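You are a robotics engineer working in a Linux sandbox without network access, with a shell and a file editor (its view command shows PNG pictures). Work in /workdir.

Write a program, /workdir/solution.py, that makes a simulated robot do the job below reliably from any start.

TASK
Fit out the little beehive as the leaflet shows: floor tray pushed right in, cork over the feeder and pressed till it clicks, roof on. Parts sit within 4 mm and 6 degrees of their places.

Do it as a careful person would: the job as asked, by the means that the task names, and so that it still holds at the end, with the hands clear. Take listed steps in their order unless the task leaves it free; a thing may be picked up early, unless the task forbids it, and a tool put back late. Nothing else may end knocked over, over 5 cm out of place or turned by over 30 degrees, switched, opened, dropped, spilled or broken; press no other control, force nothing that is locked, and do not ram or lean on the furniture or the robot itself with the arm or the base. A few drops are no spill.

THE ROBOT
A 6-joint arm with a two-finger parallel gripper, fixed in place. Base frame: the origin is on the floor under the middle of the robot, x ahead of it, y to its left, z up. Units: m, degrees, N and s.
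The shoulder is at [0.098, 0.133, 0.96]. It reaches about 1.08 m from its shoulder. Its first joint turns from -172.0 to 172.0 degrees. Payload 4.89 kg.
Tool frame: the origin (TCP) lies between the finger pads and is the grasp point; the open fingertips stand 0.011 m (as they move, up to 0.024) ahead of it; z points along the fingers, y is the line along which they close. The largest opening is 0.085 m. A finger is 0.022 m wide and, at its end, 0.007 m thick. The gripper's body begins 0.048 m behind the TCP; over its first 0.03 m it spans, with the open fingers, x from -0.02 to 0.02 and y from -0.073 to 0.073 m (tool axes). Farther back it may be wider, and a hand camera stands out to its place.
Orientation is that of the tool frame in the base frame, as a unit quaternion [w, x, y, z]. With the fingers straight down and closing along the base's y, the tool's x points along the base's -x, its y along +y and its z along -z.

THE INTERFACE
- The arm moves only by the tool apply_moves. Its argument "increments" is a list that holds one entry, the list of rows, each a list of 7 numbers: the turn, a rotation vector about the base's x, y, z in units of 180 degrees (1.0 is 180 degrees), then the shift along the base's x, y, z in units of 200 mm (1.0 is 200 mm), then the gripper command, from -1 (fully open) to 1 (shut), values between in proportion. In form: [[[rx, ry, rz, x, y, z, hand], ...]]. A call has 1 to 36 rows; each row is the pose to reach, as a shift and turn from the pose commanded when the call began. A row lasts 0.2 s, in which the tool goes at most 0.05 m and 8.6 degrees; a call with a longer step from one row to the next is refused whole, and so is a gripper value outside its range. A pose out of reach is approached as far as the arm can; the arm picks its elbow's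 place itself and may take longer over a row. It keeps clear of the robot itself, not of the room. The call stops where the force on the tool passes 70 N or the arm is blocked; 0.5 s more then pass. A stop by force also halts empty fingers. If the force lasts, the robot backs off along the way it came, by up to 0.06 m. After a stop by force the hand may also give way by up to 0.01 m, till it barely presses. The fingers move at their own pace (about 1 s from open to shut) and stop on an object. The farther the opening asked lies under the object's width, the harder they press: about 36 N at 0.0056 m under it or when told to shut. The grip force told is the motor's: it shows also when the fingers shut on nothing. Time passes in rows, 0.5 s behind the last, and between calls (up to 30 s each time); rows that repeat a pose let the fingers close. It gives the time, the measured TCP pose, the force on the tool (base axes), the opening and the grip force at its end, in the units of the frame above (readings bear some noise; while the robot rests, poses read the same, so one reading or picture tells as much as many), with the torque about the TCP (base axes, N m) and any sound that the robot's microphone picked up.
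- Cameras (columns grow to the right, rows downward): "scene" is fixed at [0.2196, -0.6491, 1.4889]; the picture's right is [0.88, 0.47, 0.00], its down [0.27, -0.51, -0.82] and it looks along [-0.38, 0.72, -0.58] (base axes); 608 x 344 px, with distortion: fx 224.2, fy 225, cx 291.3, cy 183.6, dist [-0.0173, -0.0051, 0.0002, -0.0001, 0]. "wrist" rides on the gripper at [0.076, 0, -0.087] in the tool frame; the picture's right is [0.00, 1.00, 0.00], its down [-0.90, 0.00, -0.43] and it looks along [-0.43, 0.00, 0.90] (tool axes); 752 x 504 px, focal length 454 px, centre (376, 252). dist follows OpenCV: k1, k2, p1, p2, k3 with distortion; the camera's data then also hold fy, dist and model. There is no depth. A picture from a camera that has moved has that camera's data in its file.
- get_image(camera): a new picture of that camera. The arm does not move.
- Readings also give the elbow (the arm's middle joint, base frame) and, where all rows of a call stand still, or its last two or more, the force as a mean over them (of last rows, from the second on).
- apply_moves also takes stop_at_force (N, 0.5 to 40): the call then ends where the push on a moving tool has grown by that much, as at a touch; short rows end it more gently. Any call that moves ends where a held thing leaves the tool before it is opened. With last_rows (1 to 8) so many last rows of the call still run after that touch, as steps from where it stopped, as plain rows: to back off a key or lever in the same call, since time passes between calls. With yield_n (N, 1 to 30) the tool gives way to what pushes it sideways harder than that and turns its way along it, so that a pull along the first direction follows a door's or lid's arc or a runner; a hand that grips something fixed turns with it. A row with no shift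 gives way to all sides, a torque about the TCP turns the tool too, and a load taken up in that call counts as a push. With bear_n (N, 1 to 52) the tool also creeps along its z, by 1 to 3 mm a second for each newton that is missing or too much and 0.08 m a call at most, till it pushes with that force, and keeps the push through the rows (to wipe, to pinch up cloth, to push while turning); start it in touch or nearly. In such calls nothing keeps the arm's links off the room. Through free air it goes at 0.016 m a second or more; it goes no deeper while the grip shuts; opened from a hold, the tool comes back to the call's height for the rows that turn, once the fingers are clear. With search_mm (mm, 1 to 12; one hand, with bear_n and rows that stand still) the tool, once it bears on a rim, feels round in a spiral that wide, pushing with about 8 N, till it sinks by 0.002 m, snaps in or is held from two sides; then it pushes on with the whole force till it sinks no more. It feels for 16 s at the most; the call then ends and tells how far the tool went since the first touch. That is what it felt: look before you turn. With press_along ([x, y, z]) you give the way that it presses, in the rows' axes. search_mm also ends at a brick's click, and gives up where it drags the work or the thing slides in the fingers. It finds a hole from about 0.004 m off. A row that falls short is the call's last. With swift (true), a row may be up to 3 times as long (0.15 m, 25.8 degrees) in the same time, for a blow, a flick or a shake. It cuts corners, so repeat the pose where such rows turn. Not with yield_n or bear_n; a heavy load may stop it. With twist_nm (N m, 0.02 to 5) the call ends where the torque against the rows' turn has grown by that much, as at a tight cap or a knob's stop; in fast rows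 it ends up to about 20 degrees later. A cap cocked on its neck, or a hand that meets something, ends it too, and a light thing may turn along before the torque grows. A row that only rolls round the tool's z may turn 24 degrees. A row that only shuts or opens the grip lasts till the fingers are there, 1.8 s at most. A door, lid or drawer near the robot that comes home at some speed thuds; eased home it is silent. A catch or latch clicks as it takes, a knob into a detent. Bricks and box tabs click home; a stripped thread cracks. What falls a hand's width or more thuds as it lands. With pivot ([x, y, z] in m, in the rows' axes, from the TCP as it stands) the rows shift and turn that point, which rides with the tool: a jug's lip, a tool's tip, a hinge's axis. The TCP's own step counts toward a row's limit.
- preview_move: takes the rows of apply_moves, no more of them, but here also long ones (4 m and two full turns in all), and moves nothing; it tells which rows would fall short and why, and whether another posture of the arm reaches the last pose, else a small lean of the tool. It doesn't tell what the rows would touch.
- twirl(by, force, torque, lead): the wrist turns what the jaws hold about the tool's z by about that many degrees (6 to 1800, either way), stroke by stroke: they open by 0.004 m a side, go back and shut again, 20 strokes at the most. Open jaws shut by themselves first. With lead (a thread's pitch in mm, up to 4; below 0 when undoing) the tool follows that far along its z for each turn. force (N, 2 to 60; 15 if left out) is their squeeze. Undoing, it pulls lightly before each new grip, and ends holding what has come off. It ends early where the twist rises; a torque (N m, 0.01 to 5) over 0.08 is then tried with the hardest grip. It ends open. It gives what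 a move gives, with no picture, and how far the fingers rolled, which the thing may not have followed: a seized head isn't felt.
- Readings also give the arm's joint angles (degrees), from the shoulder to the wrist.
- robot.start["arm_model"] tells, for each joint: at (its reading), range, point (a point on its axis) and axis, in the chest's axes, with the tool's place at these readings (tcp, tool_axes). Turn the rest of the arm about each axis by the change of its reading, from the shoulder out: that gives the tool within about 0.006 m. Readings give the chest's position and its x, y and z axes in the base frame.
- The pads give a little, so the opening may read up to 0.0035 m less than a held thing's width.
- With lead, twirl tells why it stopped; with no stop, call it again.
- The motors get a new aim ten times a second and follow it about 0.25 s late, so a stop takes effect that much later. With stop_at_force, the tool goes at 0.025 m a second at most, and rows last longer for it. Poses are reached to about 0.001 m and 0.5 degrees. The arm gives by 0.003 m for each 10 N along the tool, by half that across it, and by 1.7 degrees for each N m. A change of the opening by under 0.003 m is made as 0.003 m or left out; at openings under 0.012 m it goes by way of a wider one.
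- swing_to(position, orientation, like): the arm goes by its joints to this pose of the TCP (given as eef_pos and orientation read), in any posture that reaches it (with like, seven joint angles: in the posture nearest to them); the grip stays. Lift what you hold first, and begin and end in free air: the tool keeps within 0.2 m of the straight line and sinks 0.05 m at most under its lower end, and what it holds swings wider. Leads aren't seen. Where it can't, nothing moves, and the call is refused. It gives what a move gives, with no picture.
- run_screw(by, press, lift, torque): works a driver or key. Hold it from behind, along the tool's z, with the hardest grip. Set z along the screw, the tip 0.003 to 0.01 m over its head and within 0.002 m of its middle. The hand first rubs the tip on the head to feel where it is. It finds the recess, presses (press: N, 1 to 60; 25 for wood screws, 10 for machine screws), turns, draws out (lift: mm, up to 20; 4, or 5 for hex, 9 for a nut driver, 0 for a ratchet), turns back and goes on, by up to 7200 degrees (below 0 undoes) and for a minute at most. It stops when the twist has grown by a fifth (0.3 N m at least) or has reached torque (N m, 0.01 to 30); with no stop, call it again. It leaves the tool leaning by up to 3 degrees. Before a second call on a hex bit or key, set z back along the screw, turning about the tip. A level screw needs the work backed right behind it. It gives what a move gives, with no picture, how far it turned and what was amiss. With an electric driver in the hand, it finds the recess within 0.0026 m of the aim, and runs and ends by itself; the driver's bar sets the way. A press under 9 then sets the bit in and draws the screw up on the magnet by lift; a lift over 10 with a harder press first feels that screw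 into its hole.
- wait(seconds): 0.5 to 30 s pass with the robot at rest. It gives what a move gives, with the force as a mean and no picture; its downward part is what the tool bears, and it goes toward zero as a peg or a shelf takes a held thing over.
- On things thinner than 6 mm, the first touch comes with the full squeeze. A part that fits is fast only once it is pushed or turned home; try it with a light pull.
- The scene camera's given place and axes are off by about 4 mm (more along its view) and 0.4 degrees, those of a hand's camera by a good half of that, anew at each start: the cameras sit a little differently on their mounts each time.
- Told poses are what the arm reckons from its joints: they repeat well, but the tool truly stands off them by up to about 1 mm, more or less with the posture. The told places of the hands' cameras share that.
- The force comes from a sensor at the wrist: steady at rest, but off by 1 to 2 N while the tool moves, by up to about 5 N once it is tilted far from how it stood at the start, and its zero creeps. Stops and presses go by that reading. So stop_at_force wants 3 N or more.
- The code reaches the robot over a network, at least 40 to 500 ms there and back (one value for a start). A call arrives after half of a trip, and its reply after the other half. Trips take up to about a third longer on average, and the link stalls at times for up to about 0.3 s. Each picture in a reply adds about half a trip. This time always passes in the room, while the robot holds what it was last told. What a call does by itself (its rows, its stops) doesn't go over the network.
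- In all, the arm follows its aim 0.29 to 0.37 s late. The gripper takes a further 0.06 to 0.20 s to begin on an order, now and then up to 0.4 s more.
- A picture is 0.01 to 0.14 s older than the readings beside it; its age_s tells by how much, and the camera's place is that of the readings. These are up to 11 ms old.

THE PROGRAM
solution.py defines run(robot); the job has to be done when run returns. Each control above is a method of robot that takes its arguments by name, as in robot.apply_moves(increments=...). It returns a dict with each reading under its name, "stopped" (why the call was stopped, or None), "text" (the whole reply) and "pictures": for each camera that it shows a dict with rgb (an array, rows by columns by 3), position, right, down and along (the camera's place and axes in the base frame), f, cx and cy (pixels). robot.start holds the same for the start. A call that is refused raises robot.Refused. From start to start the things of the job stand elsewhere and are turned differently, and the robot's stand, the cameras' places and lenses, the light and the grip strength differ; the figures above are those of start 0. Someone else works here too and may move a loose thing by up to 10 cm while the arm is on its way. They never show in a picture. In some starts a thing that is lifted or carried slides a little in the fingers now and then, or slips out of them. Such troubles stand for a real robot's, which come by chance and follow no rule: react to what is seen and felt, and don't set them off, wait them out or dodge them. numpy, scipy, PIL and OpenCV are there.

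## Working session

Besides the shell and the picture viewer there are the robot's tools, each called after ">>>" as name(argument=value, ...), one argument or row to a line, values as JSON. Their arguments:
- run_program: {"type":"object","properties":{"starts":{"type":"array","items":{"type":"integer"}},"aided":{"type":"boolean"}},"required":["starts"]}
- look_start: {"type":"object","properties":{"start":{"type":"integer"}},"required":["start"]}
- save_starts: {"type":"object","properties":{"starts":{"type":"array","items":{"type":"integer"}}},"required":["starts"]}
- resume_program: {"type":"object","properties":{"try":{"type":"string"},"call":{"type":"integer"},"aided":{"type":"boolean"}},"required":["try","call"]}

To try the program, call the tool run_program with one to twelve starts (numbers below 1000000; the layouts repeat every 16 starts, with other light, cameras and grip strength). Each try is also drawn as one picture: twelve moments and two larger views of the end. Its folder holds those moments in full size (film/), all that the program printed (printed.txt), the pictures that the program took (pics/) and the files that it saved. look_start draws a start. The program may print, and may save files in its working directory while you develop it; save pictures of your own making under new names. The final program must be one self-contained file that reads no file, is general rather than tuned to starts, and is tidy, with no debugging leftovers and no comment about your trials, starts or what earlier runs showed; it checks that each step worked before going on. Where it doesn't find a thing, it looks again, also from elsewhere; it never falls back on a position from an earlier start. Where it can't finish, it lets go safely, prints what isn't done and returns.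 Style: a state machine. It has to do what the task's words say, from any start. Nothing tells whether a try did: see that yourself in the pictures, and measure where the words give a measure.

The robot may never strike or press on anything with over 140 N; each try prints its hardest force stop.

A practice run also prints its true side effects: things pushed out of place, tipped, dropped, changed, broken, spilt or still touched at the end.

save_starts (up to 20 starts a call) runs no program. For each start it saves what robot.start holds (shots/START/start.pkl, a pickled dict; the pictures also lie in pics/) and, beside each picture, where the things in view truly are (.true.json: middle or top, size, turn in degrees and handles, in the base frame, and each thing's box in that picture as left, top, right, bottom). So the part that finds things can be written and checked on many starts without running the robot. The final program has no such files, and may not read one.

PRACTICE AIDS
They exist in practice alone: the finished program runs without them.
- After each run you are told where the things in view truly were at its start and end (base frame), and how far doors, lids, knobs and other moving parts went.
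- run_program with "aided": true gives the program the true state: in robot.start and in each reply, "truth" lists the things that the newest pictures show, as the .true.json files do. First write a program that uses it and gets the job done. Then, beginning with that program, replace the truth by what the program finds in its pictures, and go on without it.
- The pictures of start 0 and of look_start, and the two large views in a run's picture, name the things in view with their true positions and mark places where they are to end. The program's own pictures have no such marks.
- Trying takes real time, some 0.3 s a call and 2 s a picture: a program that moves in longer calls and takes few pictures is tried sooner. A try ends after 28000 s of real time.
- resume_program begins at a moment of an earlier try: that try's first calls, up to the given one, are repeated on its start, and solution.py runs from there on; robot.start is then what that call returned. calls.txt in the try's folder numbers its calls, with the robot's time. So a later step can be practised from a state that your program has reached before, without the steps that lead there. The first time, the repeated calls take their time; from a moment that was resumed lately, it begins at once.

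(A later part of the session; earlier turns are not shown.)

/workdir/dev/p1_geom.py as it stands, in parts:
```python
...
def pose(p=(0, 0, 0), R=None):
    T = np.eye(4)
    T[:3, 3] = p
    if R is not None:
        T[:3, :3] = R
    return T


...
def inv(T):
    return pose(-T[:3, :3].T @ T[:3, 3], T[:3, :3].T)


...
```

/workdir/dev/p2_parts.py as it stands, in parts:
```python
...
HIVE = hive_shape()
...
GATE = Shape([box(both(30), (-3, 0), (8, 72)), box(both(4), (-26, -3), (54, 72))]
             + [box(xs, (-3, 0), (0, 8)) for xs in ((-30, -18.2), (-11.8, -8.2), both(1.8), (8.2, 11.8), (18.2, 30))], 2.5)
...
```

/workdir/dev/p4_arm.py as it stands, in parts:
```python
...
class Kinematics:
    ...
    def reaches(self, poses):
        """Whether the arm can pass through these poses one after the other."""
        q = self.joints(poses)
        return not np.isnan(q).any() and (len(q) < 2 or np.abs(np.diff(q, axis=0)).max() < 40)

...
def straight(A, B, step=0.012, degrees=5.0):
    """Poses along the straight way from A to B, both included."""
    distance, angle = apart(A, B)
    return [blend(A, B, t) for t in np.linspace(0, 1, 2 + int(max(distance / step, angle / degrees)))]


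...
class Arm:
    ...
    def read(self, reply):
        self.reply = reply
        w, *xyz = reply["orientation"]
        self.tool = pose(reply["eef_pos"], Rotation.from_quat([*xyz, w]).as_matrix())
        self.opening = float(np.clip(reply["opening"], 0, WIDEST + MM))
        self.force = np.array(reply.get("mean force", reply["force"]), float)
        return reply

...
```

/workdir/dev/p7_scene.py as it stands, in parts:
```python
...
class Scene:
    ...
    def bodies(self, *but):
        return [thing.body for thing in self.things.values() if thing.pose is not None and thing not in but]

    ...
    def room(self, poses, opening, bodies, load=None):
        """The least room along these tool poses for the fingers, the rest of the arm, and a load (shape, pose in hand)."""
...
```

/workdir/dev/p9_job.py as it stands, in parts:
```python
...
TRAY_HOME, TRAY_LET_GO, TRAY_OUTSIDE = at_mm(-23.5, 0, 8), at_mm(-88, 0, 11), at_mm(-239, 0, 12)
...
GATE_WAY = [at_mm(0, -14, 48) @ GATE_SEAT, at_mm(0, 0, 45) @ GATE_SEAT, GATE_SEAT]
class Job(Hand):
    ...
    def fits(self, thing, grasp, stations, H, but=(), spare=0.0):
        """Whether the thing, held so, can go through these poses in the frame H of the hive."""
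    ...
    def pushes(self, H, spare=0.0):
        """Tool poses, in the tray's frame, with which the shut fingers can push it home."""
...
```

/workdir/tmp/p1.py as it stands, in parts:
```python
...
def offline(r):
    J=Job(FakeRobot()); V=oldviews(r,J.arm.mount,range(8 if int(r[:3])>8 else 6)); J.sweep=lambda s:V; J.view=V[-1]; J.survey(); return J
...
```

```bash
cd /workdir; cat dev/p5_find.py dev/p6_things.py dev/p7_scene.py
```

```text
# ---------------------------------------------------------------- finding things by their colours

# Logarithms of red to green, of green to blue and of the brightness, less the table's: middle and spread.
COLOURS = {"table": ((0, 0, -0.15), (0.045, 0.05, 0.45)), "wood": ((0.22, 0.01, 0.4), (0.07, 0.055, 0.22)),
           "cork": ((0.34, 0.16, -0.05), (0.06, 0.07, 0.3)), "white": ((0.11, -0.17, 0.55), (0.06, 0.06, 0.25)),
           "blue": ((-0.2, -0.65, -0.25), (0.16, 0.19, 0.5)), "green": ((-0.55, 0.2, -0.8), (0.17, 0.14, 0.7)),
           "yellow": ((0.4, 1.0, -0.35), (0.12, 0.3, 0.55)), "red": ((0.92, -0.02, -0.25), (0.16, 0.1, 0.4))}


def hues(rgb):
    level = np.log(cv2.blur(rgb, (3, 3)).astype(np.float32) + 6)
    return np.stack([level[..., 0] - level[..., 1], level[..., 1] - level[..., 2], level.mean(-1)], -1)


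def table_hue(views):
    """The colour of the table top, the commonest pale green in the pictures."""
    h = np.vstack([hues(v.rgb)[::4, ::4].reshape(-1, 3) for v in views])
    hue = np.median(h[(np.abs(h[:, 1] - h[:, 0] - 0.39) < 0.21) & (np.abs(h[:, 0] + h[:, 1] - 0.15) < 0.4)], 0)
    return np.median(h[np.linalg.norm(h[:, :2] - hue[:2], axis=1) < 0.08], 0)


def likeness(view, colour, table):
    """How much each pixel looks like this colour, from 0 to 1."""
    if colour not in view.shades:
        h = hues(view.rgb) - np.float32(table)
        bare = np.hypot(h[..., 0], h[..., 1]) < 0.06
        h[..., 2] -= np.clip(np.median(h[bare, 2]), -0.3, 0.3) if bare.mean() > 0.05 else 0
        middle, width = np.float32(COLOURS[colour])
        view.shades[colour] = 1 / (1 + (np.sum(((h - middle) / width) ** 2, -1) / 5) ** 3)
    return view.shades[colour]


def covered(view, things):
    """The pixels that the hand or these things cover."""
    mask = view.hand.astype(np.uint8)
    for shape, T in things:
        for solid in shape.solids:
            corners = move(T, solid.corners)
            if move(inv(view.camera), corners)[:, 2].min() > 0.02:
                cv2.fillConvexPoly(mask, cv2.convexHull(view.project(corners)[0].astype(np.int32)), 1)
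    return mask > 0


class Blot:
    """A thing's look from afar: solids of one colour, known by the contrast across their outlines."""

    def __init__(self, colour, solids, blur):
        self.colour, self.blur = colour, blur * MM
        rows = np.vstack([s.edge_points(2.2 * blur) for s in solids])
        self.points, _, self.left, self.right = np.split(rows, 4, axis=1)
        self.outward = (self.left + self.right) / np.linalg.norm(self.left + self.right, axis=1, keepdims=True)
        self.middle = self.points.mean(0)
        self.radius = np.linalg.norm(self.points - self.middle, axis=1).max()

    def contrast(self, shades, poses, blur):
        """For a stack of poses, how well the outline parts this colour from others in the (view, shade) pairs."""
        total, count = np.zeros(len(poses)), np.zeros(len(poses))
        for view, shade in shades:
            near = np.flatnonzero(view.project(poses[:, :3] @ np.r_[self.middle, 1], -250)[1])
            eyes = np.einsum("nji,nj->ni", poses[near, :3, :3], view.camera[:3, 3] - poses[near, :3, 3])
            a, b = (eyes @ n.T - np.sum(self.points * n, 1) for n in (self.left, self.right))
            i, k = np.nonzero(a * b < 0)
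            T = poses[near[i]]
            at = np.einsum("nij,nj->ni", T[:, :3, :3], self.points[k]) + T[:, :3, 3]
            out = np.einsum("nij,nj->ni", T[:, :3, :3], self.outward[k]) * blur
            sides = [np.where(seen, shade[row, col], np.nan) for row, col, seen in map(view.pixels, (at - out, at + out))]
            known = ~np.isnan(sides[0] - sides[1])
            total += np.bincount(near[i[known]], (sides[0] - sides[1])[known], len(poses))
            count += np.bincount(near[i[known]], minlength=len(poses))
        return total / (count + 0.12 * len(self.points))

    def guesses(self, shades, rest, cells, keep=6):
        """The likeliest poses over the table's cells, for the thing lying as the pose rest tells."""
        middle = move(rest, self.middle)
        rest = shift(-middle[0], -middle[1]) @ rest
        present = np.zeros(len(cells), bool)
        for view, shade in shades:
            size = int(view.f[0] * self.radius / max(view.camera[2, 3] - TABLE - middle[2], 0.1)) | 1
            row, col, seen = view.pixels(np.c_[cells, np.full(len(cells), TABLE + middle[2])])
            present |= seen & (cv2.blur(np.nan_to_num(shade), (size, size))[row, col] > 0.08)
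        spin = min(np.degrees(1.3 * self.blur / self.radius), 20)
        places = np.array([(x, y, a) for x, y in cells[present] for a in np.arange(0, 360, spin)]).reshape(-1, 3)

        def score(batch, blur):
            return np.concatenate([self.contrast(shades, planars(batch[i:i + 4000]) @ rest, blur)
                                   for i in range(0, len(batch), 4000)])

        found, scores = [], score(places, self.blur) if len(places) else np.zeros(1)
        steps = np.array(list(itertools.product((0, -1, 1), repeat=3))) * (self.blur, self.blur, spin)
        while len(found) < keep and scores.max() > 0.12:
            place = places[scores.argmax()]
            scores[(np.hypot(*(places[:, :2] - place[:2]).T) < self.radius / 2) & (np.abs(wrap(places[:, 2] - place[2])) < 50)] = 0
            for share in (0.7, 0.5, 0.35, 0.25, 0.15, 0.1):
                near = score(place + share * steps, max(min(1.5 * share, 1) * self.blur, 3 * MM))
                place = place + share * steps[near.argmax()]
            found.append((near.max(), planar(*place) @ rest))
        return found


# ---------------------------------------------------------------- the things and the ways to hold them

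UPRIGHT, HALF_TURN = np.eye(4), turn(Z, 180)
FACE_DOWN, ON_BACK = resting(GATE, turn(X, 66.9)), resting(GATE, turn(X, -90))


class Grasp:
    """A way to hold a thing: where the closed fingertips stand (mm), the line of closing, and where the hand is."""

    def __init__(self, tip, closing, body, width, opening, cost=0.0):
        self.width, self.opening, self.cost = width * MM, opening * MM, cost
        z, y = -unit(body), unit(closing)
        self.pose = pose(np.array(tip) * MM - z * tip_ahead(self.width), np.array([np.cross(y, z), y, z]).T)


def from_above(x, y, z, closing, width, opening, leans=(0, 15, 30, 42, 52), cost=0.0):
    """Grasps down to the height z, upright or leaning, with the camera on either side."""
    side = np.cross(closing, Z)
    return [Grasp((x, y, z + 11 * np.sin(abs(a))), s * np.array(closing), Z * np.cos(a) + side * np.sin(a),
                  width, opening, cost + abs(a))
            for a in np.radians(sorted({*leans, *(-a for a in leans)})) for s in (1, -1)]


def all_round(z, width, opening, step, leans):
    return [g for a in np.radians(np.arange(0, 180, step))
            for g in from_above(0, 0, z, (np.cos(a), np.sin(a), 0), width, opening, leans)]


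def lug_grasps():
    """Grasps on the gate's lug, with the hand leaning from the gate's top toward its front."""
    return [Grasp((0, -16 + 2.5 * np.sin(a), 59), s * X, Z * np.cos(a) - Y * np.sin(a), 8, 30, abs(a - 0.7))
            for a in np.radians((22, 30, 36, 42, 48, 55)) for s in (1, -1)]


def side_grasps():
    """Grasps on the gate's two sides, from its back."""
    bodies = [Y * np.cos(a) + Z * np.sin(a) for a in np.radians(np.arange(-60, 81, 8))]
    return [Grasp((0, -1.5, z) - 9 * body, s * X, body, 60, opening, 0.02 * (58 - z) + (80 - opening) / 20)
            for body in bodies for s in (1, -1) for z in (58, 46) for opening in (80, 70)]


def end_grasps():
    """Grasps on the gate's two ends: square to its plate, or level when it lies face down."""
    bodies = [Y * np.cos(a) + X * np.sin(a) for a in np.radians(np.arange(-70, 71, 10))]
    square = [Grasp((x, -1.5, 36) - 8 * body, s * Z, body, 72, 85, 1 + abs(x) / 40)
              for body in bodies for s in (1, -1) for x in (-16, -8, 0, 8, 16)]
    level = from_above(0, move(FACE_DOWN, GATE.corners)[:, 1].min() / MM + 38.2, 1.3, Y, 76.5, 85, (0, 15, 25, 35, 45), 1.5)
    for grasp in level:
        grasp.pose = inv(FACE_DOWN) @ grasp.pose
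    return square + level


class Thing:
    """A thing of the job: what it looks like, how it may lie and be held, and where it is."""

    def __init__(self, name, shape, blot, grasps=(), rests=(UPRIGHT,), alike=False):
        self.name, self.shape, self.blot, self.grasps, self.rests = name, shape, blot, grasps, rests
        self.turns = (UPRIGHT, HALF_TURN) if alike else (UPRIGHT,)
        self.pose = None
        self.seat = None

    @property
    def body(self):
        return self.shape, self.pose

    @property
    def middle(self):
        return move(self.pose, self.shape.middle)


def outline_of(*solids):
    return [Solid(np.vstack([s.corners for s in solids]) / MM)]


def kit():
    """The things of the job, in the order in which they are easiest to find."""
    gate_rests = [FACE_DOWN, ON_BACK, resting(GATE, turn(X, 90)), shift(z=6 * MM)]
    gate_rests += [resting(GATE, turn(X, 84) @ turn(Z, a)) for a in (-50, -28, 28, 50)]
    things = [
        Thing("hive", HIVE, Blot("yellow", [box(both(122), both(68), (FLOOR, RIM))], 18),
              [g for y in both(62) for g in from_above(0, y, 110, Y, 12, 40, (0, 15))]),
        Thing("roof", ROOF, Blot("red", outline_of(*ROOF.solids[:2]), 20),
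              [g for x in (0, -20, 20) for g in from_above(x, 0, 61.5, Y, 18, 42, cost=abs(x) / 20)], alike=True),
        Thing("crown board", BOARD, Blot("wood", BOARD.solids[:1], 18), all_round(7.5, 20, 44, 90, (0, 15, 30))),
        Thing("floor tray", TRAY, Blot("white", outline_of(*TRAY.solids), 18), from_above(-101.6, 0, 5.5, X, 6.3, 26, (0, 15, 30))),
        Thing("feeder", FEEDER, Blot("green", outline_of(*FEEDER.solids), 14),
              from_above(0, 0, 82, Y, 8, 32, (0, 15)), alike=True),
        Thing("rack", RACK, Blot("wood", [box((x - 9, x + 9), both(60), (100, 108)) for x in RACK_SLOTS], 10)),
        Thing("gate", GATE, Blot("blue", [box(both(30), (-3, 0), (0, 72))], 10), lug_grasps(), gate_rests),
        Thing("gate holder", STAND, Blot("cork", outline_of(*STAND.solids), 10), alike=True),
        Thing("cork", CORK, Blot("cork", [prism(circle(0, 0, 20, 12), 2, (7, 19))], 8), all_round(8.5, 40, 62, 15, (0, 15, 30, 40))),
        Thing("excluder", EXCLUDER, None, from_above(0, 0, 95, X, 4, 20, (0, 15, 30)), alike=True)]
    things += [Thing(f"frame {i + 1}", FRAME, None, from_above(0, 0, 86, X, 18, 29, (0, 15, 30)), alike=True) for i in range(4)]
    return {thing.name: thing for thing in things}


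# ---------------------------------------------------------------- the table and what stands on it

class TableMap:
    """The table's outline and the heights of whatever stands on it besides the things of the job."""

    CELL, CORNER, SIZE = 0.01, np.array([-0.3, -0.8]), (180, 220)
    LEVELS = (0.03, 0.06, 0.1, 0.16, 0.3)

    def __init__(self, views, hue, bodies):
        cells = np.stack(np.meshgrid(*map(np.arange, self.SIZE), indexing="ij"), -1) * self.CELL + self.CORNER
        clear = np.zeros((1 + len(self.LEVELS), *self.SIZE), bool)
        other, shown = np.zeros((2, *self.SIZE), bool)
        for view in views:
            green = cv2.medianBlur(np.uint8(likeness(view, "table", hue) > 0.4), 5) > 0
            hidden = covered(view, bodies)
            for i, level in enumerate((0,) + self.LEVELS):
                row, col, seen = view.pixels(np.insert(cells, 2, TABLE + level, axis=2))
                clear[i] |= seen & green[row, col]
                if i == 0:
                    other |= seen & ~hidden[row, col]
                    shown |= seen
        bare = cv2.morphologyEx(np.uint8(clear[0]), cv2.MORPH_OPEN, np.ones((5, 5), np.uint8))
        top, taken = np.zeros((2, *self.SIZE), np.uint8)
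        cv2.fillConvexPoly(top, cv2.convexHull(cv2.findNonZero(bare)), 1)
        for shape, T in bodies:
            cv2.fillConvexPoly(taken, cv2.convexHull(np.int32(self.cell(move(T, shape.corners)))[::-1].T.copy()), 1)
        self.inside = cv2.distanceTransform(top, cv2.DIST_L2, 5) * self.CELL
        strange = (self.inside > 0.025) & ~clear[0] & (other | ~shown) & ~cv2.dilate(taken, np.ones((3, 3), np.uint8)).astype(bool)
        strange = cv2.morphologyEx(np.uint8(strange), cv2.MORPH_OPEN, np.ones((3, 3), np.uint8)) > 0
        self.away = [cv2.distanceTransform(np.uint8(~strange | c), cv2.DIST_L2, 5) * self.CELL - self.CELL
                     for c in np.logical_or.accumulate(clear[:-1])]

    def cell(self, points):
        index = np.clip(np.round((points[..., :2] - self.CORNER) / self.CELL), 0, np.array(self.SIZE) - 1).astype(int)
        return index[..., 0], index[..., 1]

    def depth(self, points):
        """How far the points are from the unknown things."""
        at = self.cell(points)
        return np.min([np.maximum(away[at], points[..., 2] - TABLE - level) for away, level in zip(self.away, self.LEVELS)], 0)

    def margin(self, points):
        """How far the points lie within the table's edge."""
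        return self.inside[self.cell(points)]


class Scene:
    """Where the things are, and how much room they leave."""

    def __init__(self, kinematics):
        self.kinematics, self.things = kinematics, kit()
        self.hue = self.table = None

    def bodies(self, *but):
        return [thing.body for thing in self.things.values() if thing.pose is not None and thing not in but]

    def place(self, thing, T):
        """Notes a thing's pose; what is seated in the hive goes along with it."""
        thing.pose = T
        if thing is self.things["hive"]:
            for part in self.things.values():
                if part.seat is not None:
                    part.pose = T @ part.seat

    def cells(self, step, near=None, within=0.0):
        """Places on the table, all over it or near a point."""
        cells = np.array(list(itertools.product(np.arange(-0.2, 1.4, step), np.arange(-0.7, 1.3, step))))
        reach = np.linalg.norm(cells - self.kinematics.shoulder[:2], axis=1)
        keep = (reach > 0.25) & (reach < 1.25)
        return cells[keep if near is None else keep & (np.linalg.norm(cells - near[:2], axis=1) < within)]

    def seek(self, thing, views, near=None, within=0.2, shape=None):
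        """The thing's pose as these pictures show it, or None."""
        shape, others = shape or thing.shape, self.bodies(thing)
        screens = [t.body for t in self.things.values() if t is not thing and t.pose is not None and t.shape.radius > 0.06]
        shades = [(v, np.where(covered(v, screens), np.nan, likeness(v, thing.blot.colour, self.hue))) for v in views]
        cells = self.cells(1.2 * thing.blot.blur, near, within)
        guesses = [g for rest in thing.rests for g in thing.blot.guesses(shades, rest, cells)]
        guesses = sorted(guesses, key=lambda g: -g[0])[:12]
        sigmas = (30, 30, 30, 15, 15, 15) if len(thing.rests) > 1 else (50, 50, 1, 0.5, 0.5, 30)
        best, found = 1.0, None
        for contrast, T in guesses:
            if contrast > 0.55 * guesses[0][0]:
                T = fit(views, shape, T, sigmas, others, (8, 6, 4, 3, 3, 2, 2, 1.5))
                merit = 1.5 * edge_match(views, shape, T, others)[0] + thing.blot.contrast(shades, T[None], 4 * MM)[0]
                if merit > best and not any(s.depth(move(inv(at) @ T, shape.middle[None]))[0] < 0 for s, at in others):
                    best, found = merit, T
        return found

    def gaps(self, points, bodies, table=True):
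        """How far the points are from these bodies, the unknown things and the table."""
        flat = points.reshape(-1, 3)
        gap = np.minimum(flat[:, 2] - TABLE if table else 1.0, self.table.depth(flat))
        for shape, T in bodies:
            local = move(inv(T), flat)
            near = np.flatnonzero(((local > shape.low - 0.11) & (local < shape.high + 0.11)).all(1))
            if len(near):
                gap[near] = np.minimum(gap[near], shape.depth(local[near]))
        return gap.reshape(points.shape[:-1])

    def room(self, poses, opening, bodies, load=None):
        """The least room along these tool poses for the fingers, the rest of the arm, and a load (shape, pose in hand)."""
        poses = np.asarray(poses).reshape(-1, 4, 4)
        if not self.kinematics.reaches(poses):
            return np.full(3, -1.0)
        hand, arm = hand_spheres(opening), self.kinematics.spheres(self.kinematics.joints(poses))
        carried = np.zeros((0, 3)) if load is None else move(load[1], load[0].cage)
        points = np.vstack([hand[:, :3], carried]) @ poses[:, :3, :3].transpose(0, 2, 1) + poses[:, None, :3, 3]
        gap = self.gaps(np.concatenate([arm[..., :3], points], 1), bodies).min(0)
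        gap -= np.r_[arm[0, :, 3], hand[:, 3], np.zeros(len(carried))]
        links, fingers, palm, rest = np.split(gap, np.cumsum([arm.shape[1], FINGER_SPHERES, len(hand) - FINGER_SPHERES]))
        return np.array([fingers.min(), min(palm.min(), links.min() - 0.008), rest.min(initial=1.0)])

    def raised(self, T, level):
        """The pose raised to a level, and drawn toward the robot as far as it takes to be within reach."""
        inward = unit((self.kinematics.shoulder - T[:3, 3]) * (1, 1, 0))
        poses = np.array([shift(*(inward * pull + Z * max(level - T[2, 3], 0))) @ T for pull in np.arange(0, 0.3, 0.02)])
        return poses[np.argmax(~np.isnan(self.kinematics.joints(poses)[:, 0]))]

    def route(self, start, end, opening, bodies, load=None, margin=0.018):
        """Tool poses from start to end, up, over and down, as low as will do; None if there is no such way."""
        ends = self.room([start], opening, bodies, load), self.room([end], opening, bodies, load)
        low, high = sorted((start[2, 3], end[2, 3]))
        for level in [low] + list(np.arange(high, TABLE + 0.52, 0.025)):
            a, b = self.raised(start, level), self.raised(end, level)
            q = self.kinematics.joints([a, b])
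            if np.isnan(q).any():
                continue
            count = 3 + int(max(np.abs(q[1] - q[0]) * (1.1, 1, 0.7, 0.4, 0.4, 0.25)))
            over = self.kinematics.links(np.linspace(q[0], q[1], count))[-1]
            if self.room(over, opening, bodies, load).min() < margin:
                continue
            up, down = straight(start, a), straight(b, end)
            if all((self.room(way, opening, bodies, load) > np.minimum(there, 0.008) - 1.5 * MM).all()
                   for way, there in zip((up, down), ends)):
                return up + list(over) + down
        return None
```

```bash
cd /workdir; cat dev/p8_skills.py dev/dbg.py dev/e3.py dev/show.py dev/ld.py tmp/p1.py
```

```text
# ---------------------------------------------------------------- looking, taking and setting down

class Trouble(Exception):
    """Something didn't go as it should; the step may be tried again."""


STANDOFF = 0.09
SNUG = np.array([0.5, 5, 2]) * MM
IN_HAND = (5, 0.6, 5, 1.0, 6, 1.0)
SURVEY = [(b, 1.0, 0.58, 55) for b in (-14, 12, 38, 64)] + [(b, 0.6, 0.5, 74) for b in (72, 46, 20, -6)]


class Hand:
    """The robot's skills: it looks at things, takes them, carries them and lets them go."""

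    def __init__(self, robot):
        self.arm = Arm(robot)
        self.scene = Scene(self.arm.kinematics)
        self.view = None
        self.held = self.hold = self.grasp = None

    @property
    def load(self):
        return None if self.held is None else (self.held.shape, self.hold)

    def in_sight(self, tool, *but):
        """The bodies that may hide others, with the one in the hand at this pose of the tool."""
        carried = [] if self.held in (None, *but) else [(self.held.shape, tool @ self.hold)]
        return self.scene.bodies(self.held, *but) + carried

    # moving

    def go(self, way, **options):
        """Follows a way that should be free."""
        stopped = self.arm.follow(way, **options)
        self.check_hold()
        if stopped:
            raise Trouble(f"the arm was stopped: {stopped}")

    def feel(self, target, speed, force=4.0):
        """Goes slowly toward a pose; tells whether something was in the way."""
        stopped = self.arm.follow([target], speed=speed, spin=10, stop_at_force=force)
        self.check_hold()
        return bool(stopped)

    def check_hold(self):
        if self.held is not None and self.arm.opening < max(0.6 * self.grasp.width - MM, 0.8 * MM):
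            thing, self.held = self.held, None
            thing.pose, thing.seat = None, None
            raise Trouble(f"the {thing.name} slipped out of the fingers")

    def travel(self, target, margin=0.018):
        for room in (margin, margin / 2):
            way = self.scene.route(self.arm.aim, target, self.arm.opening, self.scene.bodies(self.held), self.load, room)
            if way is not None:
                return self.go(way, speed=0.2 if self.held is None else 0.14)
        raise Trouble("there is no free way")

    def lift(self, height):
        self.go([shift(z=height) @ self.arm.aim], speed=0.05)

    # looking

    def look(self):
        self.view = self.arm.picture()
        return self.view

    def sweep(self, stations):
        """Pictures from high above the table, toward points given by their bearing and range from the robot."""
        kinematics, views = self.arm.kinematics, []
        self.arm.open_to(WIDEST)
        for bearing, reach, distance, pitch in stations:
            target = viewing(move(planar(*kinematics.shoulder[:2], bearing), (reach, 0, 0)), distance, bearing, pitch)
            if self.scene.table is None:
                self.go(kinematics.links(np.linspace(*kinematics.joints([self.arm.aim, target]), 30))[-1])
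            else:
                self.travel(target)
            views.append(self.look())
        return views

    def views_of(self, thing, distance, count=1):
        """Pictures from where much of the thing shows, the later ones from other sides."""
        bodies, options, views = self.scene.bodies(self.held), [], []
        now = self.arm.kinematics.joints(self.arm.aim)[0]
        for heading, pitch, extra in itertools.product(range(0, 360, 30), (85, 65, 50, 38), (0, 0.08)):
            T = viewing(thing.middle, distance + extra, heading, pitch)
            if self.scene.room([T], self.arm.opening, bodies, self.load).min() > 0.025:
                shown = len(self.view.seen_from(T).visible(*thing.body, self.in_sight(T, thing)))
                effort = np.abs(self.arm.kinematics.joints(T)[0] - now).max() / 700 + 2 * extra + abs(pitch - 65) / 150
                options.append((shown * (1 - effort), T))
        while options and len(views) < count:
            T = max(options, key=lambda o: o[0])[1]
            options = [o for o in options if apart(o[1], T)[1] > 70]
            self.travel(T)
            views.append(self.look())
        return views

    def refit(self, thing, views, sigmas=None):
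        """Follows the thing's pose in new pictures; tells whether it is still about where it was."""
        others = self.in_sight(self.arm.tool, thing)
        standing = abs(thing.pose[2, 3] - TABLE) < 2.5 * MM and tilt_of(thing.pose) < 2
        sigmas = sigmas or ((8, 8, 0.3, 0.03, 0.03, 5) if standing else (8, 8, 2, 4, 4, 4))
        T = fit(views, thing.shape, levelled(thing.pose) if standing else thing.pose, sigmas, others, (9, 6, 4, 3, 2, 2, 1.5, 1.5))
        match, count = edge_match(views, thing.shape, T, others)
        note("refit", thing, T, match, count)
        if match < 0.45 or count < 20:
            return False
        self.scene.place(thing, T)
        return True

    def find(self, thing, views=()):
        """Looks for a thing that isn't where it was: in these pictures, around its last place, then all over."""
        looks = [lambda: views, lambda: self.views_of(thing, 0.4, 2)] if thing.pose is not None else []
        near = None if thing.pose is None else thing.middle
        for i, look in enumerate(looks + [lambda: self.sweep(SURVEY)]):
            seen = look()
            T = self.scene.seek(thing, seen, near if i < len(looks) else None) if seen else None
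            note("find", thing, i, T)
            if T is not None:
                return self.scene.place(thing, T)
        raise Trouble(f"the {thing.name} isn't to be seen")

    def check_load(self):
        """Measures in the latest picture how the thing sits in the fingers."""
        thing, tool = self.held, self.view.tool
        sigmas, pivot = np.array(IN_HAND), inv(self.hold) @ shift(z=0.015)
        T = fit([self.view], thing.shape, tool @ self.hold, sigmas, (), (12, 8, 6, 4, 3, 2, 2, 1.5), pivot)
        match, count = edge_match([self.view], thing.shape, T)
        note("hold", thing, T, match, count, inv(pivot) @ inv(self.hold) @ inv(tool) @ T @ pivot)
        self.hold = inv(tool) @ T

    # taking and setting down

    def allows(self, T, grasp, bodies):
        """The room that the open hand has on its way to this grasp of a thing at T; None if it has too little."""
        at = T @ grasp.pose
        if self.arm.kinematics.reaches([at @ shift(z=-STANDOFF), at, shift(z=0.04) @ at]):
            room = self.scene.room(straight(at @ shift(z=-STANDOFF), at), grasp.opening, bodies)
            if (room > SNUG).all() and self.scene.room([at], grasp.width + 2 * MM, bodies[:-1])[0] > 0:
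                return room
        return None

    def choose(self, thing, T, grasps, usable):
        """The best grasp that the thing allows at the pose T, and for which usable is true."""
        bodies, now = self.scene.bodies(thing) + [(thing.shape, T)], self.arm.kinematics.joints(self.arm.aim)[0]
        options = []
        for grasp in grasps:
            room = self.allows(T, grasp, bodies)
            if room is not None:
                q = self.arm.kinematics.joints(T @ grasp.pose)[0]
                cramped = max(0.0, 1 - room[1] / 0.02) / 2 + max(0.0, 1 - q[2] / 30) / 2
                options.append((grasp.cost + cramped + np.abs(q - now).max() / 900, grasp))
        return next((grasp for _, grasp in sorted(options, key=lambda o: o[0]) if usable(grasp)), None)

    def pick(self, thing, grasps, usable):
        """Takes the thing with a grasp for which usable is true; tells False if there is none."""
        for _ in range(4):
            if thing.pose is None:
                self.find(thing)
            grasp, before = self.choose(thing, thing.pose, grasps, usable), thing.pose
            if grasp is None:
                return False
            note("grasp", thing, grasp.pose, grasp.cost)
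            self.arm.open_to(grasp.opening)
            self.travel(thing.pose @ grasp.pose @ shift(z=-STANDOFF))
            if not self.refit(thing, [self.look()]):
                self.find(thing, [self.view])
            elif np.all(np.less(apart(before, thing.pose), (6 * MM, 6))):
                self.close_on(thing, grasp)
                return True
        raise Trouble(f"the {thing.name} doesn't stay where it is seen")

    def close_on(self, thing, grasp):
        at = thing.pose @ grasp.pose
        self.go([at @ shift(z=-0.03)], speed=0.1)
        self.arm.settle(at @ shift(z=-0.03), [(0, 0, 0.03)], 0.7 * MM, (1, 1, 1))
        if not self.feel(at, 0.02, 6):
            self.arm.open_to(0.0)
            note("grip", thing, self.arm.opening, self.arm.reply["gripper_force"], self.arm.force)
            if max(grasp.width - 4.5 * MM, 0.8 * MM) < self.arm.opening < grasp.width + 5 * MM:
                self.held, self.grasp, self.hold = thing, grasp, inv(self.arm.tool) @ thing.pose
                thing.seat = None
                return
            self.arm.open_to(grasp.opening)
        self.go([at @ shift(z=-STANDOFF)], speed=0.1)
        raise Trouble(f"the fingers missed the {thing.name}")

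    def release(self, opening=None):
        """Lets go, and draws the fingers back."""
        thing, self.held = self.held, None
        self.scene.place(thing, self.arm.tool @ self.hold)
        self.arm.open_to(opening or self.grasp.opening)
        self.go([self.arm.aim @ shift(z=-0.03), self.scene.raised(self.arm.aim @ shift(z=-STANDOFF), 0)], speed=0.08)

    def can_leave(self, thing, grasp, T):
        """Whether the thing, held so, can be set down at the pose T."""
        at = T @ grasp.pose
        way = [shift(z=0.03) @ at, shift(z=MM) @ at, at @ shift(z=-0.04), at @ shift(z=-STANDOFF)]
        return bool((self.scene.room(way, grasp.opening, self.scene.bodies(thing)) > SNUG + (0, 6 * MM, 0)).all())

    def set_down(self, T):
        """Brings what is held down on the table at the pose T."""
        self.travel(shift(z=0.012) @ T @ inv(self.hold), 0.009)
        self.feel(shift(z=-4 * MM) @ T @ inv(self.hold), 0.008)

    def free_spots(self, thing, radius):
        """Poses on the table with so much room round them, the roomiest and handiest first."""
        cells = self.scene.cells(0.04)
        points = np.c_[cells, np.full(len(cells), TABLE + 0.003)]
        room = np.minimum(self.scene.gaps(points, self.scene.bodies(thing), table=False), self.scene.table.margin(points) - 0.01)
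        reach = np.linalg.norm(cells - self.arm.kinematics.shoulder[:2], axis=1)
        cost = np.abs(reach - 0.62) - 4 * np.minimum(room, radius + 0.05) + 0.1 * np.linalg.norm(points - thing.middle, axis=1)
        chosen = []
        for i in np.argsort(cost):
            if room[i] > radius and reach[i] < 0.85 and all(np.linalg.norm(cells[i] - c) > 0.07 for c in chosen):
                chosen.append(cells[i])
        return [planar(*cell, yaw) for cell in chosen[:8] for yaw in range(0, 360, 30)]

import pickle, time
np.set_printoptions(precision=3,suppress=True,linewidth=200)
_n=[0]; _A=[None]; _calls=[0]; LOUD=[True]; _log=open('log.txt','w')
def _fmt(a):
    if isinstance(a,Thing): return a.name
    if isinstance(a,np.ndarray) and a.shape==(4,4):
        return '[%s|%s]'%(' '.join('%.1f'%x for x in a[:3,3]*1000),' '.join('%.1f'%x for x in np.degrees(rotvec(a))))
    if isinstance(a,(float,np.floating)): return '%.4g'%a
    return str(a)
def note(*a):
    if a[0]=='refit': a=(a[0],a[1],inv(a[1].pose)@a[2])+a[3:]
    if a[0]=='hold': a=a[:2]+a[3:]
    print('#%d v%d t%.0f'%(_calls[0],_n[0]-1,_A[0].reply.get('time',0) if _A[0] else 0),*map(_fmt,a),file=_log,flush=True)
def _picture(self):
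    o=self.robot.get_image(camera="wrist"); P=o['pictures']['wrist']; _calls[0]+=1
    J=globals().get('_J')
    st=None if J is None else dict(poses={n:t.pose for n,t in J.things.items()},held=J.held and J.held.name,hold=J.hold)
    pickle.dump(dict(pic={k:v for k,v in P.items()},truth=o.get('truth'),p=self.tool[:3,3],R=self.tool[:3,:3],opening=self.opening,q=self.reply['joint angles'],mount=self.mount.error.copy(),state=st),open(f'v_{_n[0]:03d}.pkl','wb'))
    v=View(P,self.tool,self.opening,self.mount); v.n=_n[0]; v.truth=o.get('truth'); _n[0]+=1
    return v
Arm.picture=_picture
_read=Arm.read
def _rd(self,reply):
    _A[0]=self; r=_read(self,reply); _calls[0]+=1
    extra={k:v for k,v in reply.items() if k not in('time','eef_pos','orientation','force','moment','opening','gripper_force','joint angles','elbow','chest position','chest axes','stopped','text','pictures','truth','arm_model') and v is not None}
    extra={k:v for k,v in extra.items() if not k.startswith(('mean','joints allow','stopped'))}
    if reply.get('stopped') or extra: note('   reply',(reply.get('stopped') or '')[:70],np.array(reply['force']),np.array(reply['moment']),extra or '')
    print(_calls[0]-1,reply.get('text'),file=_txt,flush=True)
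    return r
_txt=open('replies.txt','w')
Arm.read=_rd

def run(robot):
    global _J
    J=_J=Job(robot); T=J.things
    J.survey(); note('mount',J.arm.mount.error*np.r_[[1000]*3,[57.3]*3])
    J.make_room()
    J.measure_hive()
    J.insert_tray()
    J.insert_gate()
    J.drop_in(T['excluder'],at_mm(GROOVE,0,FLOOR),130,(113.5,101,99),[(0,-55,0),(0,55,0)],0.3)
    J.drop_in(T['feeder'],at_mm(FEEDER_BAY,0,FLOOR),130,(113.5,101),[(0,-55,0),(0,55,0)],0.5)
    for i in range(4):
        J.drop_in(T[f'frame {i+1}'],at_mm(FRAME_SLOTS[3-i],0,35),120,(19,12.5),[(0,-60,92),(0,60,92)],0.45)
    J.drop_in(T['crown board'],at_mm(0,0,BOARD_REST),20,(6,),[(-115,0,0),(115,0,0)],0.4)
    J.views_of(J.hive,0.3)
# show.py RUN n n n ... : program's pictures with the believed poses drawn in
exec(open('/workdir/dev/ld.py').read())
def load(run,n):
    d=ld(f'/workdir/runs/{run}/v_{n:03d}.pkl'); m=Mount(); m.error=d['mount']
    v=View(d['pic'],pose(d['p'],d['R']),d['opening'],m); v.d=d; v.truth=d['truth']; v.n=n; return v
KIT=kit()
def believed(v,st=None):
    st=st or v.d['state']; out={n:(KIT[n].shape,T) for n,T in st['poses'].items() if T is not None and n in KIT}
    if st['held']: out[st['held']]=(KIT[st['held']].shape,v.tool@st['hold'])
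    return out
if __name__=='__main__':
    run=sys.argv[1]; ims=[]; plain='-p' in sys.argv; ns=[int(a) for a in sys.argv[2:] if a!='-p']
    for n in ns:
        v=load(run,n); B=list(believed(v).values())
        im=v.rgb.copy() if plain else draw(v,B,1,others=B); cv2.putText(im,str(n),(5,22),0,0.8,(255,255,255),2); ims.append(im)
    g=grid(ims,2 if len(ims) in(2,4) else min(3,len(ims)))
    if g.shape[1]>1510: g=cv2.resize(g,None,fx=1510/g.shape[1],fy=1510/g.shape[1],interpolation=cv2.INTER_AREA)
    sv(g)
import glob
for _f in sorted(glob.glob('/workdir/dev/p[0-9]_*.py'))+['/workdir/dev/tools.py']: exec(compile(open(_f).read(),_f,'exec'))
def oldviews(run,mount,idx=None):
    V=[]
    for i,f in enumerate(sorted(glob.glob(f'/workdir/runs/{run}/v_*.pkl'))):
        if idx is not None and i not in idx: continue
        d=ld(f); v=View(d['pic'],pose(d['p'],d['R']),d['opening'],mount); v.truth=d['truth']; v.n=i; v.d=d; V.append(v)
    return V
SH={'hive body':HIVE,'floor tray':TRAY,'entrance gate':GATE,'queen excluder':EXCLUDER,'feeder':FEEDER,'comb frame':FRAME,'crown board':BOARD,'hive roof':ROOF,'cork':CORK,'frame holder':RACK,'gate holder':STAND}
def truths(V):
    D={}
    for v in V:
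        for t in v.truth or []:
            if t['name'] not in SH: continue
            sh=SH[t['name']]; c=t['centre']; T=planar(c[0],c[1],t['yaw'],c[2])
            if t['name']=='entrance gate': T=T@turn(X,t['tilt'])
            D[t['name'],tuple(c)]=(t['name'],sh,T@shift(*-sh.middle))
    return list(D.values())
exec(open('/workdir/dev/ld.py').read())
import time
def note(*a): pass
class FakeRobot:
    start=ld('/workdir/shots/0/start.pkl')
def offline(r):
    J=Job(FakeRobot()); V=oldviews(r,J.arm.mount,range(8 if int(r[:3])>8 else 6)); J.sweep=lambda s:V; J.view=V[-1]; J.survey(); return J
if __name__=='__main__':
  for r in sys.argv[1:]:
    J=offline(r); g=J.gate; t0=time.time()
    side=[x for x in side_grasps() if J.allows(g.pose,x,J.scene.bodies(g)+[g.body]) is not None]
    ends=[x for x in end_grasps() if J.allows(g.pose,x,J.scene.bodies(g)+[g.body]) is not None]
    ang=lambda x:int(round(np.degrees(np.arctan2(-x.pose[2,2],-x.pose[1,2]))))
    print(r,'side',sorted({ang(x) for x in side}),'ends',sorted({round(float(x.cost),2) for x in ends}),len(ends),end=' ')
    for n in ('roof','cork','crown board','floor tray','feeder','excluder','frame 1','hive'):
        t=J.things[n]; c=J.choose(t,t.pose,t.grasps,bool); print(n[:5],None if c is None else round(float(c.cost),2),end=' ')
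    print('suits',J.suits(J.hive.pose,0.004),'%.0fs'%(time.time()-t0))
```

```bash
cd /workdir; cat dev/p9_job.py; cat dev/lay.py; ls runs shots | head -60
```

```text
# ---------------------------------------------------------------- the job

TRAY_HOME, TRAY_LET_GO, TRAY_OUTSIDE = at_mm(-23.5, 0, 8), at_mm(-88, 0, 11), at_mm(-239, 0, 12)
GATE_SEAT = at_mm(ENTRANCE, -68.8, FLOOR)
GATE_WAY = [at_mm(0, -14, 48) @ GATE_SEAT, at_mm(0, 0, 45) @ GATE_SEAT, GATE_SEAT]


class Job(Hand):
    """The steps of the leaflet."""

    def __init__(self, robot):
        super().__init__(robot)
        self.things = self.scene.things
        self.hive, self.tray, self.gate = (self.things[name] for name in ("hive", "floor tray", "gate"))

    def survey(self):
        scene, views = self.scene, self.sweep(SURVEY)
        scene.hue = table_hue(views)
        line_up(self.arm.mount, views)
        calibrate(self.arm.mount, views, [])
        for thing in self.things.values():
            if thing.name == "rack":
                large = [t for t in self.things.values() if t.pose is not None]
                for t, T in zip(large, calibrate(self.arm.mount, views, [t.body for t in large])):
                    t.pose = T
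                thing.pose = scene.seek(thing, views, shape=LOADED_RACK)
                for i, x in enumerate(RACK_SLOTS):
                    self.things[f"frame {i + 1}"].pose = thing.pose @ at_mm(x, 0, 8)
                self.things["excluder"].pose = thing.pose @ at_mm(RACK_SHEET, 0, 8)
            elif thing.blot is not None:
                thing.pose = scene.seek(thing, views)
        scene.table = TableMap(views, scene.hue, scene.bodies())

    def fits(self, thing, grasp, stations, H, but=(), spare=0.0):
        """Whether the thing, held so, can go through these poses in the frame H of the hive."""
        way = [T @ grasp.pose for a, b in zip(stations, stations[1:]) for T in straight(H @ a, H @ b, 0.02)]
        if not self.arm.kinematics.reaches(way + [way[-1] @ shift(z=-0.04)]):
            return False
        seated = [t for t in self.things.values() if t.seat is not None and t is not thing]
        outside = self.scene.bodies(thing, self.hive, *seated, *but)
        inside = [(HIVE, H)] + [(t.shape, H @ t.seat) for t in seated]
        return bool((self.scene.room(way, grasp.opening, outside, (thing.shape, inv(grasp.pose))) > SNUG + (spare, spare, 0)).all()
                    and (self.scene.room(way, grasp.opening, inside) > SNUG).all())

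    def pushes(self, H, spare=0.0):
        """Tool poses, in the tray's frame, with which the shut fingers can push it home."""
        bodies = self.scene.bodies(self.tray, self.hive) + [(HIVE, H)]
        for lean, roll in itertools.product((50, 42, 58), (180, 90, -90, 0)):
            ahead = 11 * np.cos(np.radians(lean)) if roll in (0, 180) else 7 * np.cos(np.radians(lean))
            P = at_mm(-104.8 - ahead, 0, 9) @ pointing(0, lean, roll) @ shift(z=-tip_ahead(0))
            way = straight(H @ at_mm(-12, 0, 0) @ TRAY_LET_GO @ P @ shift(z=-0.04), H @ TRAY_LET_GO @ P)
            if (self.scene.room(way + straight(way[-1], H @ TRAY_HOME @ P), 0.0, bodies) > SNUG + (0, spare, 0)).all():
                yield P

    def suits(self, H, spare):
        """Whether the hive, standing at H, leaves room to put in the tray and the gate."""
        return (any(self.fits(self.tray, g, [TRAY_OUTSIDE, TRAY_LET_GO], H, spare=spare) for g in self.tray.grasps if g.cost < 0.1)
                and next(self.pushes(H, spare), None) is not None
                and any(self.fits(self.gate, g, GATE_WAY, H, [self.tray], spare)
                        for g in self.gate.grasps if g.cost < 0.15 and g.pose[2, 0] < 0))

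    def make_room(self):
        hive, scene = self.hive, self.scene
        if self.suits(hive.pose, 0.004):
            return
        x, y, yaw = *hive.pose[:2, 3], yaw_of(hive.pose)
        others = scene.bodies(hive)
        low = np.array([move(t.pose, t.grasps[0].pose[:3, 3]) for t in self.things.values()
                        if t.grasps and t is not hive and t.pose is not None and t.shape.high[2] < 0.08])
        places = np.array(list(itertools.product(x + np.arange(-0.2, 0.21, 0.02), y + np.arange(-0.2, 0.21, 0.02), yaw + np.arange(-180, 180, 15))))
        reach = np.linalg.norm(places[:, :2] - self.arm.kinematics.shoulder[:2], axis=1)
        places, reach = places[reach < 0.8], reach[reach < 0.8]
        cost = np.hypot(places[:, 0] - x, places[:, 1] - y) / 0.1 + np.abs(places[:, 2] - yaw) / 120 + np.abs(reach - 0.65) / 0.15
        rim = np.unique(np.c_[HIVE.cage[:, :2], np.full(len(HIVE.cage), 0.016)], axis=0)
        for H in planars(places[np.argsort(cost)]):
            foot = move(H, rim)
            if (scene.table.margin(foot).min() > 0.03 and scene.gaps(foot, others).min() > 0.015
                    and HIVE.depth(move(inv(H), low * (1, 1, 0) + (0, 0, TABLE + 0.022))).min() > 0.06 and self.suits(H, 0.012)):
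                if self.choose(hive, hive.pose, hive.grasps, lambda g: self.can_leave(hive, g, H)):
                    break
        else:
            raise Trouble("there is no place for the hive")
        note("hive to", H[:2, 3], yaw_of(H), hive.pose[:2, 3], yaw)
        if self.pick(hive, hive.grasps, lambda g: self.can_leave(hive, g, H)):
            self.lift(0.012)
            self.set_down(H)
            self.release()
            scene.place(hive, H)

    def measure_hive(self):
        """Looks at the hive from several sides, which also tells how the camera sits."""
        self.arm.open_to(WIDEST)
        views = self.views_of(self.hive, 0.3, 3)
        if not self.refit(self.hive, views):
            self.find(self.hive, views)
        self.scene.place(self.hive, calibrate(self.arm.mount, views, [self.hive.body])[0])
        note("mount", self.arm.mount.error * np.r_[[1000] * 3, [57.3] * 3], self.hive.pose)

    def tool_for(self, station):
        """The tool's pose with which the thing in the hand stands at this pose in the hive's frame."""
        return self.hive.pose @ station @ inv(self.hold)

    def insert_tray(self):
        tray, hive = self.tray, self.hive
        if not self.pick(tray, tray.grasps, lambda g: self.fits(tray, g, [TRAY_OUTSIDE, TRAY_LET_GO], hive.pose)):
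            raise Trouble("the floor tray can't be taken")
        self.lift(0.03)
        self.travel(self.tool_for(at_mm(-6, 0, 0) @ TRAY_OUTSIDE), 0.008)
        self.look()
        self.check_load()
        self.go([self.tool_for(TRAY_OUTSIDE)], speed=0.03)
        self.arm.settle(self.tool_for(TRAY_OUTSIDE), move(self.hold, [(0.105, 0, 0), (-0.1, 0, 0)]), 0.7 * MM, (1, 1, 0.5))
        note("tray in", self.feel(self.tool_for(TRAY_LET_GO), 0.02, 4), inv(hive.pose) @ self.arm.tool @ self.hold, self.arm.force)
        self.release()
        tray.seat = inv(hive.pose) @ tray.pose
        P = next(self.pushes(hive.pose))
        self.arm.open_to(0)
        start = hive.pose @ at_mm(-8, 0, 0) @ TRAY_LET_GO @ P
        self.travel(start @ shift(z=-0.04))
        self.refit(hive, [self.look()])
        self.go([start], speed=0.06)
        note("push", self.feel(hive.pose @ at_mm(3, 0, 3) @ TRAY_HOME @ P, 0.012, 4), inv(hive.pose) @ self.arm.tool @ inv(P), self.arm.force)
        self.go([hive.pose @ at_mm(-12, 0, 3) @ TRAY_HOME @ P, hive.pose @ at_mm(-12, 0, 3) @ TRAY_HOME @ P @ shift(z=-0.07)], speed=0.06)
        tray.seat = TRAY_HOME
        self.scene.place(hive, hive.pose)
        self.arm.open_to(WIDEST)
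        self.refit(hive, [self.look()])
        self.refit(tray, [self.view], (10, 3, 3, 1, 1, 1))
        tray.seat = TRAY_HOME

    def turn_gate(self, usable):
        """Tips the gate onto its back, so that its lug can be taken; if need be, first lays it where that can be done."""
        gate, spots = self.gate, self.free_spots(self.gate, 0.06)
        lugs = [g for g in gate.grasps if usable(g)]
        middle = at_mm(0, -30, 0)
        landings = list(itertools.islice((S @ middle for S in spots if self.choose(gate, S @ middle @ ON_BACK, lugs, bool)), 30))

        @functools.cache
        def tipping(grasp):
            poses = (S @ resting(GATE, turn(X, -lean)) for lean in (32, 24, 17) for S in landings)
            return next((T for T in poses if self.can_leave(gate, grasp, T)), None)

        sides = side_grasps()
        if self.pick(gate, sides, lambda g: tipping(g) is not None):
            T = tipping(self.grasp)
            after = planar(T[0, 3], T[1, 3], yaw_of(T)) @ ON_BACK
        else:
            sides = [g for g in sides if g.cost == 0 and tipping(g) is not None]
            poses = (S @ inv(middle) @ FACE_DOWN for S in spots)
            stages = list(itertools.islice((T for T in poses if self.choose(gate, T, sides, bool)), 30))
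            if not self.pick(gate, side_grasps() + end_grasps(), lambda g: any(self.can_leave(gate, g, shift(z=2 * MM) @ T) for T in stages)):
                raise Trouble("the gate can't be taken")
            T = after = next(T for T in stages if self.can_leave(gate, self.grasp, shift(z=2 * MM) @ T))
        self.lift(0.035)
        self.look()
        self.check_load()
        self.set_down(T)
        self.release(WIDEST)
        gate.pose = after
        views = self.views_of(gate, 0.25)
        if not self.refit(gate, views):
            self.find(gate, views)

    def insert_gate(self):
        gate = self.gate

        def usable(grasp):
            return self.fits(gate, grasp, GATE_WAY, self.hive.pose)

        for _ in range(4):
            if self.pick(gate, gate.grasps, usable):
                break
            self.turn_gate(usable)
        self.lift(0.035)
        self.travel(self.tool_for(GATE_WAY[0]), 0.009)
        self.lower(gate, GATE_SEAT, GATE_WAY[0], (40,), [(-30, 0, 0), (30, 0, 0)], 0.35)
        self.release()
        self.confirm(gate, GATE_SEAT)

    def lower(self, thing, seat, above, catches, points, tolerance):
        """Lowers the thing in the hand to its seat, slowly at the heights (mm) where it could catch."""
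        for attempt in range(5):
            self.look()
            self.check_load()
            self.refit(self.hive, [self.view])
            heights = [max(catches) + 5.0]
            while heights[-1] > -3:
                heights.append(heights[-1] - (1.2 if any(-2 < heights[-1] - c < 6 for c in (*catches, 0)) else 4))
            way = [self.tool_for(at_mm(0, 0, h) @ seat) for h in heights]
            self.go(way[:1], speed=0.05)
            self.arm.settle(way[0], move(self.hold, np.array(points) * MM), tolerance * MM)
            self.arm.run(way[1:], stop_at_force=4)
            self.check_hold()
            off = inv(seat) @ inv(self.hive.pose) @ self.arm.tool @ self.hold
            note("lowered", thing, off, self.arm.force)
            if off[2, 3] < 2.5 * MM:
                return
            self.go([way[0], self.tool_for(above)], speed=0.05)
        raise Trouble(f"the {thing.name} doesn't go in")

    def confirm(self, thing, seat):
        thing.seat = seat
        self.scene.place(self.hive, self.hive.pose)
        self.refit(self.hive, [self.look()])
        self.refit(thing, [self.view], (3, 3, 3, 3, 3, 3))
        note("sits", thing, inv(seat) @ inv(self.hive.pose) @ thing.pose)

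    def drop_in(self, thing, seat, rise, catches, points, tolerance):
        hive = self.hive

        def seat_for(grasp):
            return next((seat @ T for T in thing.turns if self.fits(thing, grasp, [at_mm(0, 0, rise) @ seat @ T, seat @ T], hive.pose)), None)

        if not self.pick(thing, thing.grasps, lambda g: seat_for(g) is not None):
            raise Trouble(f"the {thing.name} can't be taken")
        seat = seat_for(self.grasp)
        self.lift(0.04)
        self.travel(self.tool_for(at_mm(0, 0, rise) @ seat))
        self.lower(thing, seat, at_mm(0, 0, rise) @ seat, catches, points, tolerance)
        self.release()
        self.confirm(thing, seat)
exec(open('/workdir/dev/ld.py').read())
def layout(s):
    D={}
    fs=glob.glob(f'/workdir/shots/{s}/pics/*.true.json')
    class V: pass
    vs=[]
    for f in fs:
        d=json.load(open(f)); v=V(); v.truth=d if isinstance(d,list) else d.get('things',d); vs.append(v)
    return truths(vs)
def topdown(items,scale=330,extra=None,title=''):
    W,H=int(1.15*scale),int(1.25*scale)
    im=np.full((H,W,3),255,np.uint8)
    def px(p): # picture: up = +x, left = +y
        p=np.atleast_2d(p); return np.stack([(0.9-p[:,1])*scale,(1.25-p[:,0])*scale],1).astype(np.int32)
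    c=px([0.06,0])[0]
    for r in (0.925,1.05): cv2.circle(im,tuple(int(x) for x in c),int(r*scale),(200,200,200),1)
    col={'hive body':(220,180,0),'floor tray':(150,150,150),'entrance gate':(0,0,255),'feeder':(0,150,0),'hive roof':(200,0,0),'cork':(255,120,0),'crown board':(180,140,90)}
    for n,sh,T in items:
        for so in sh.solids:
            cv2.polylines(im,[cv2.convexHull(px(move(T,so.corners)))],True,col.get(n,(90,60,30)),1)
    if extra: extra(im,px)
    cv2.putText(im,title,(5,15),0,0.5,(0,0,0),1)
    return im
if __name__=='__main__':
    sv(grid([topdown(layout(s),title=str(s)) for s in range(16)],4))
runs:
002_start1
003_start1
004_start1
005_start1
006_start0
006_start12
006_start13
006_start15
006_start2
006_start3
006_start5
006_start6
006_start8
006_start9
007_start0
008_start13
008_start19
008_start2
008_start22
008_start25
008_start31
008_start5
008_start8
009_start0
010_start0
011_start1

shots:
0
1
10
11
12
13
14
15
2
3
4
5
6
7
8
9
```

```bash
cd /workdir; cat > tmp/s1.py <<'E'
import sys
sys.argv=['x']
exec(open('/workdir/tmp/p1.py').read().split("if __name__")[0])
J=offline('011_start1'); H=J.hive.pose
print(any(J.fits(J.tray, g, [TRAY_OUTSIDE, TRAY_LET_GO], H, spare=0.004) for g in J.tray.grasps if g.cost < 0.1))
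print(next(J.pushes(H, 0.004), None) is not None)
for g in J.gate.grasps:
    way = [T @ g.pose for a, b in zip(GATE_WAY, GATE_WAY[1:]) for T in straight(H @ a, H @ b, 0.02)]
    print(round(g.cost,2), g.pose[2,0]<0, J.arm.kinematics.reaches(way), J.scene.room(way,g.opening,J.scene.bodies(J.gate,J.hive,J.tray),(GATE,inv(g.pose)))*1000, J.scene.room(way,g.opening,[(HIVE,H)])*1000)
E
python3 tmp/s1.py; python3 dev/lay.py
```

```text
False
True
0.32 False True [ 82.3109 114.2316  25.8747] [   6.8094   14.4358 1000.    ]
0.32 True True [ 82.3109 114.2316  25.8747] [   6.8094   14.4358 1000.    ]
0.18 False True [ 81.1095 110.11    25.8747] [   7.4901   20.409  1000.    ]
0.18 True True [ 81.1095 110.11    25.8747] [   7.4901   20.409  1000.    ]
0.07 False True [ 80.2078 106.5893  25.8747] [   8.0731   24.7469 1000.    ]
0.07 True True [ 80.2078 104.2596  25.8747] [   8.0731   24.7469 1000.    ]
0.03 False True [ 79.3168 102.7429  25.8747] [   8.7112   28.91   1000.    ]
0.03 True True [79.3168 89.3855 25.8747] [   8.7112   28.91   1000.    ]
0.14 False True [78.4459 98.613  25.8747] [   9.3974   32.8528 1000.    ]
0.14 True True [78.4459 74.1003 25.8747] [   9.3974   32.8528 1000.    ]
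0.26 False True [77.4683 93.497  25.8747] [  10.2486   36.6794 1000.    ]
0.26 True True [77.4683 55.9718 25.8747] [  10.2486   36.6794 1000.    ]
```

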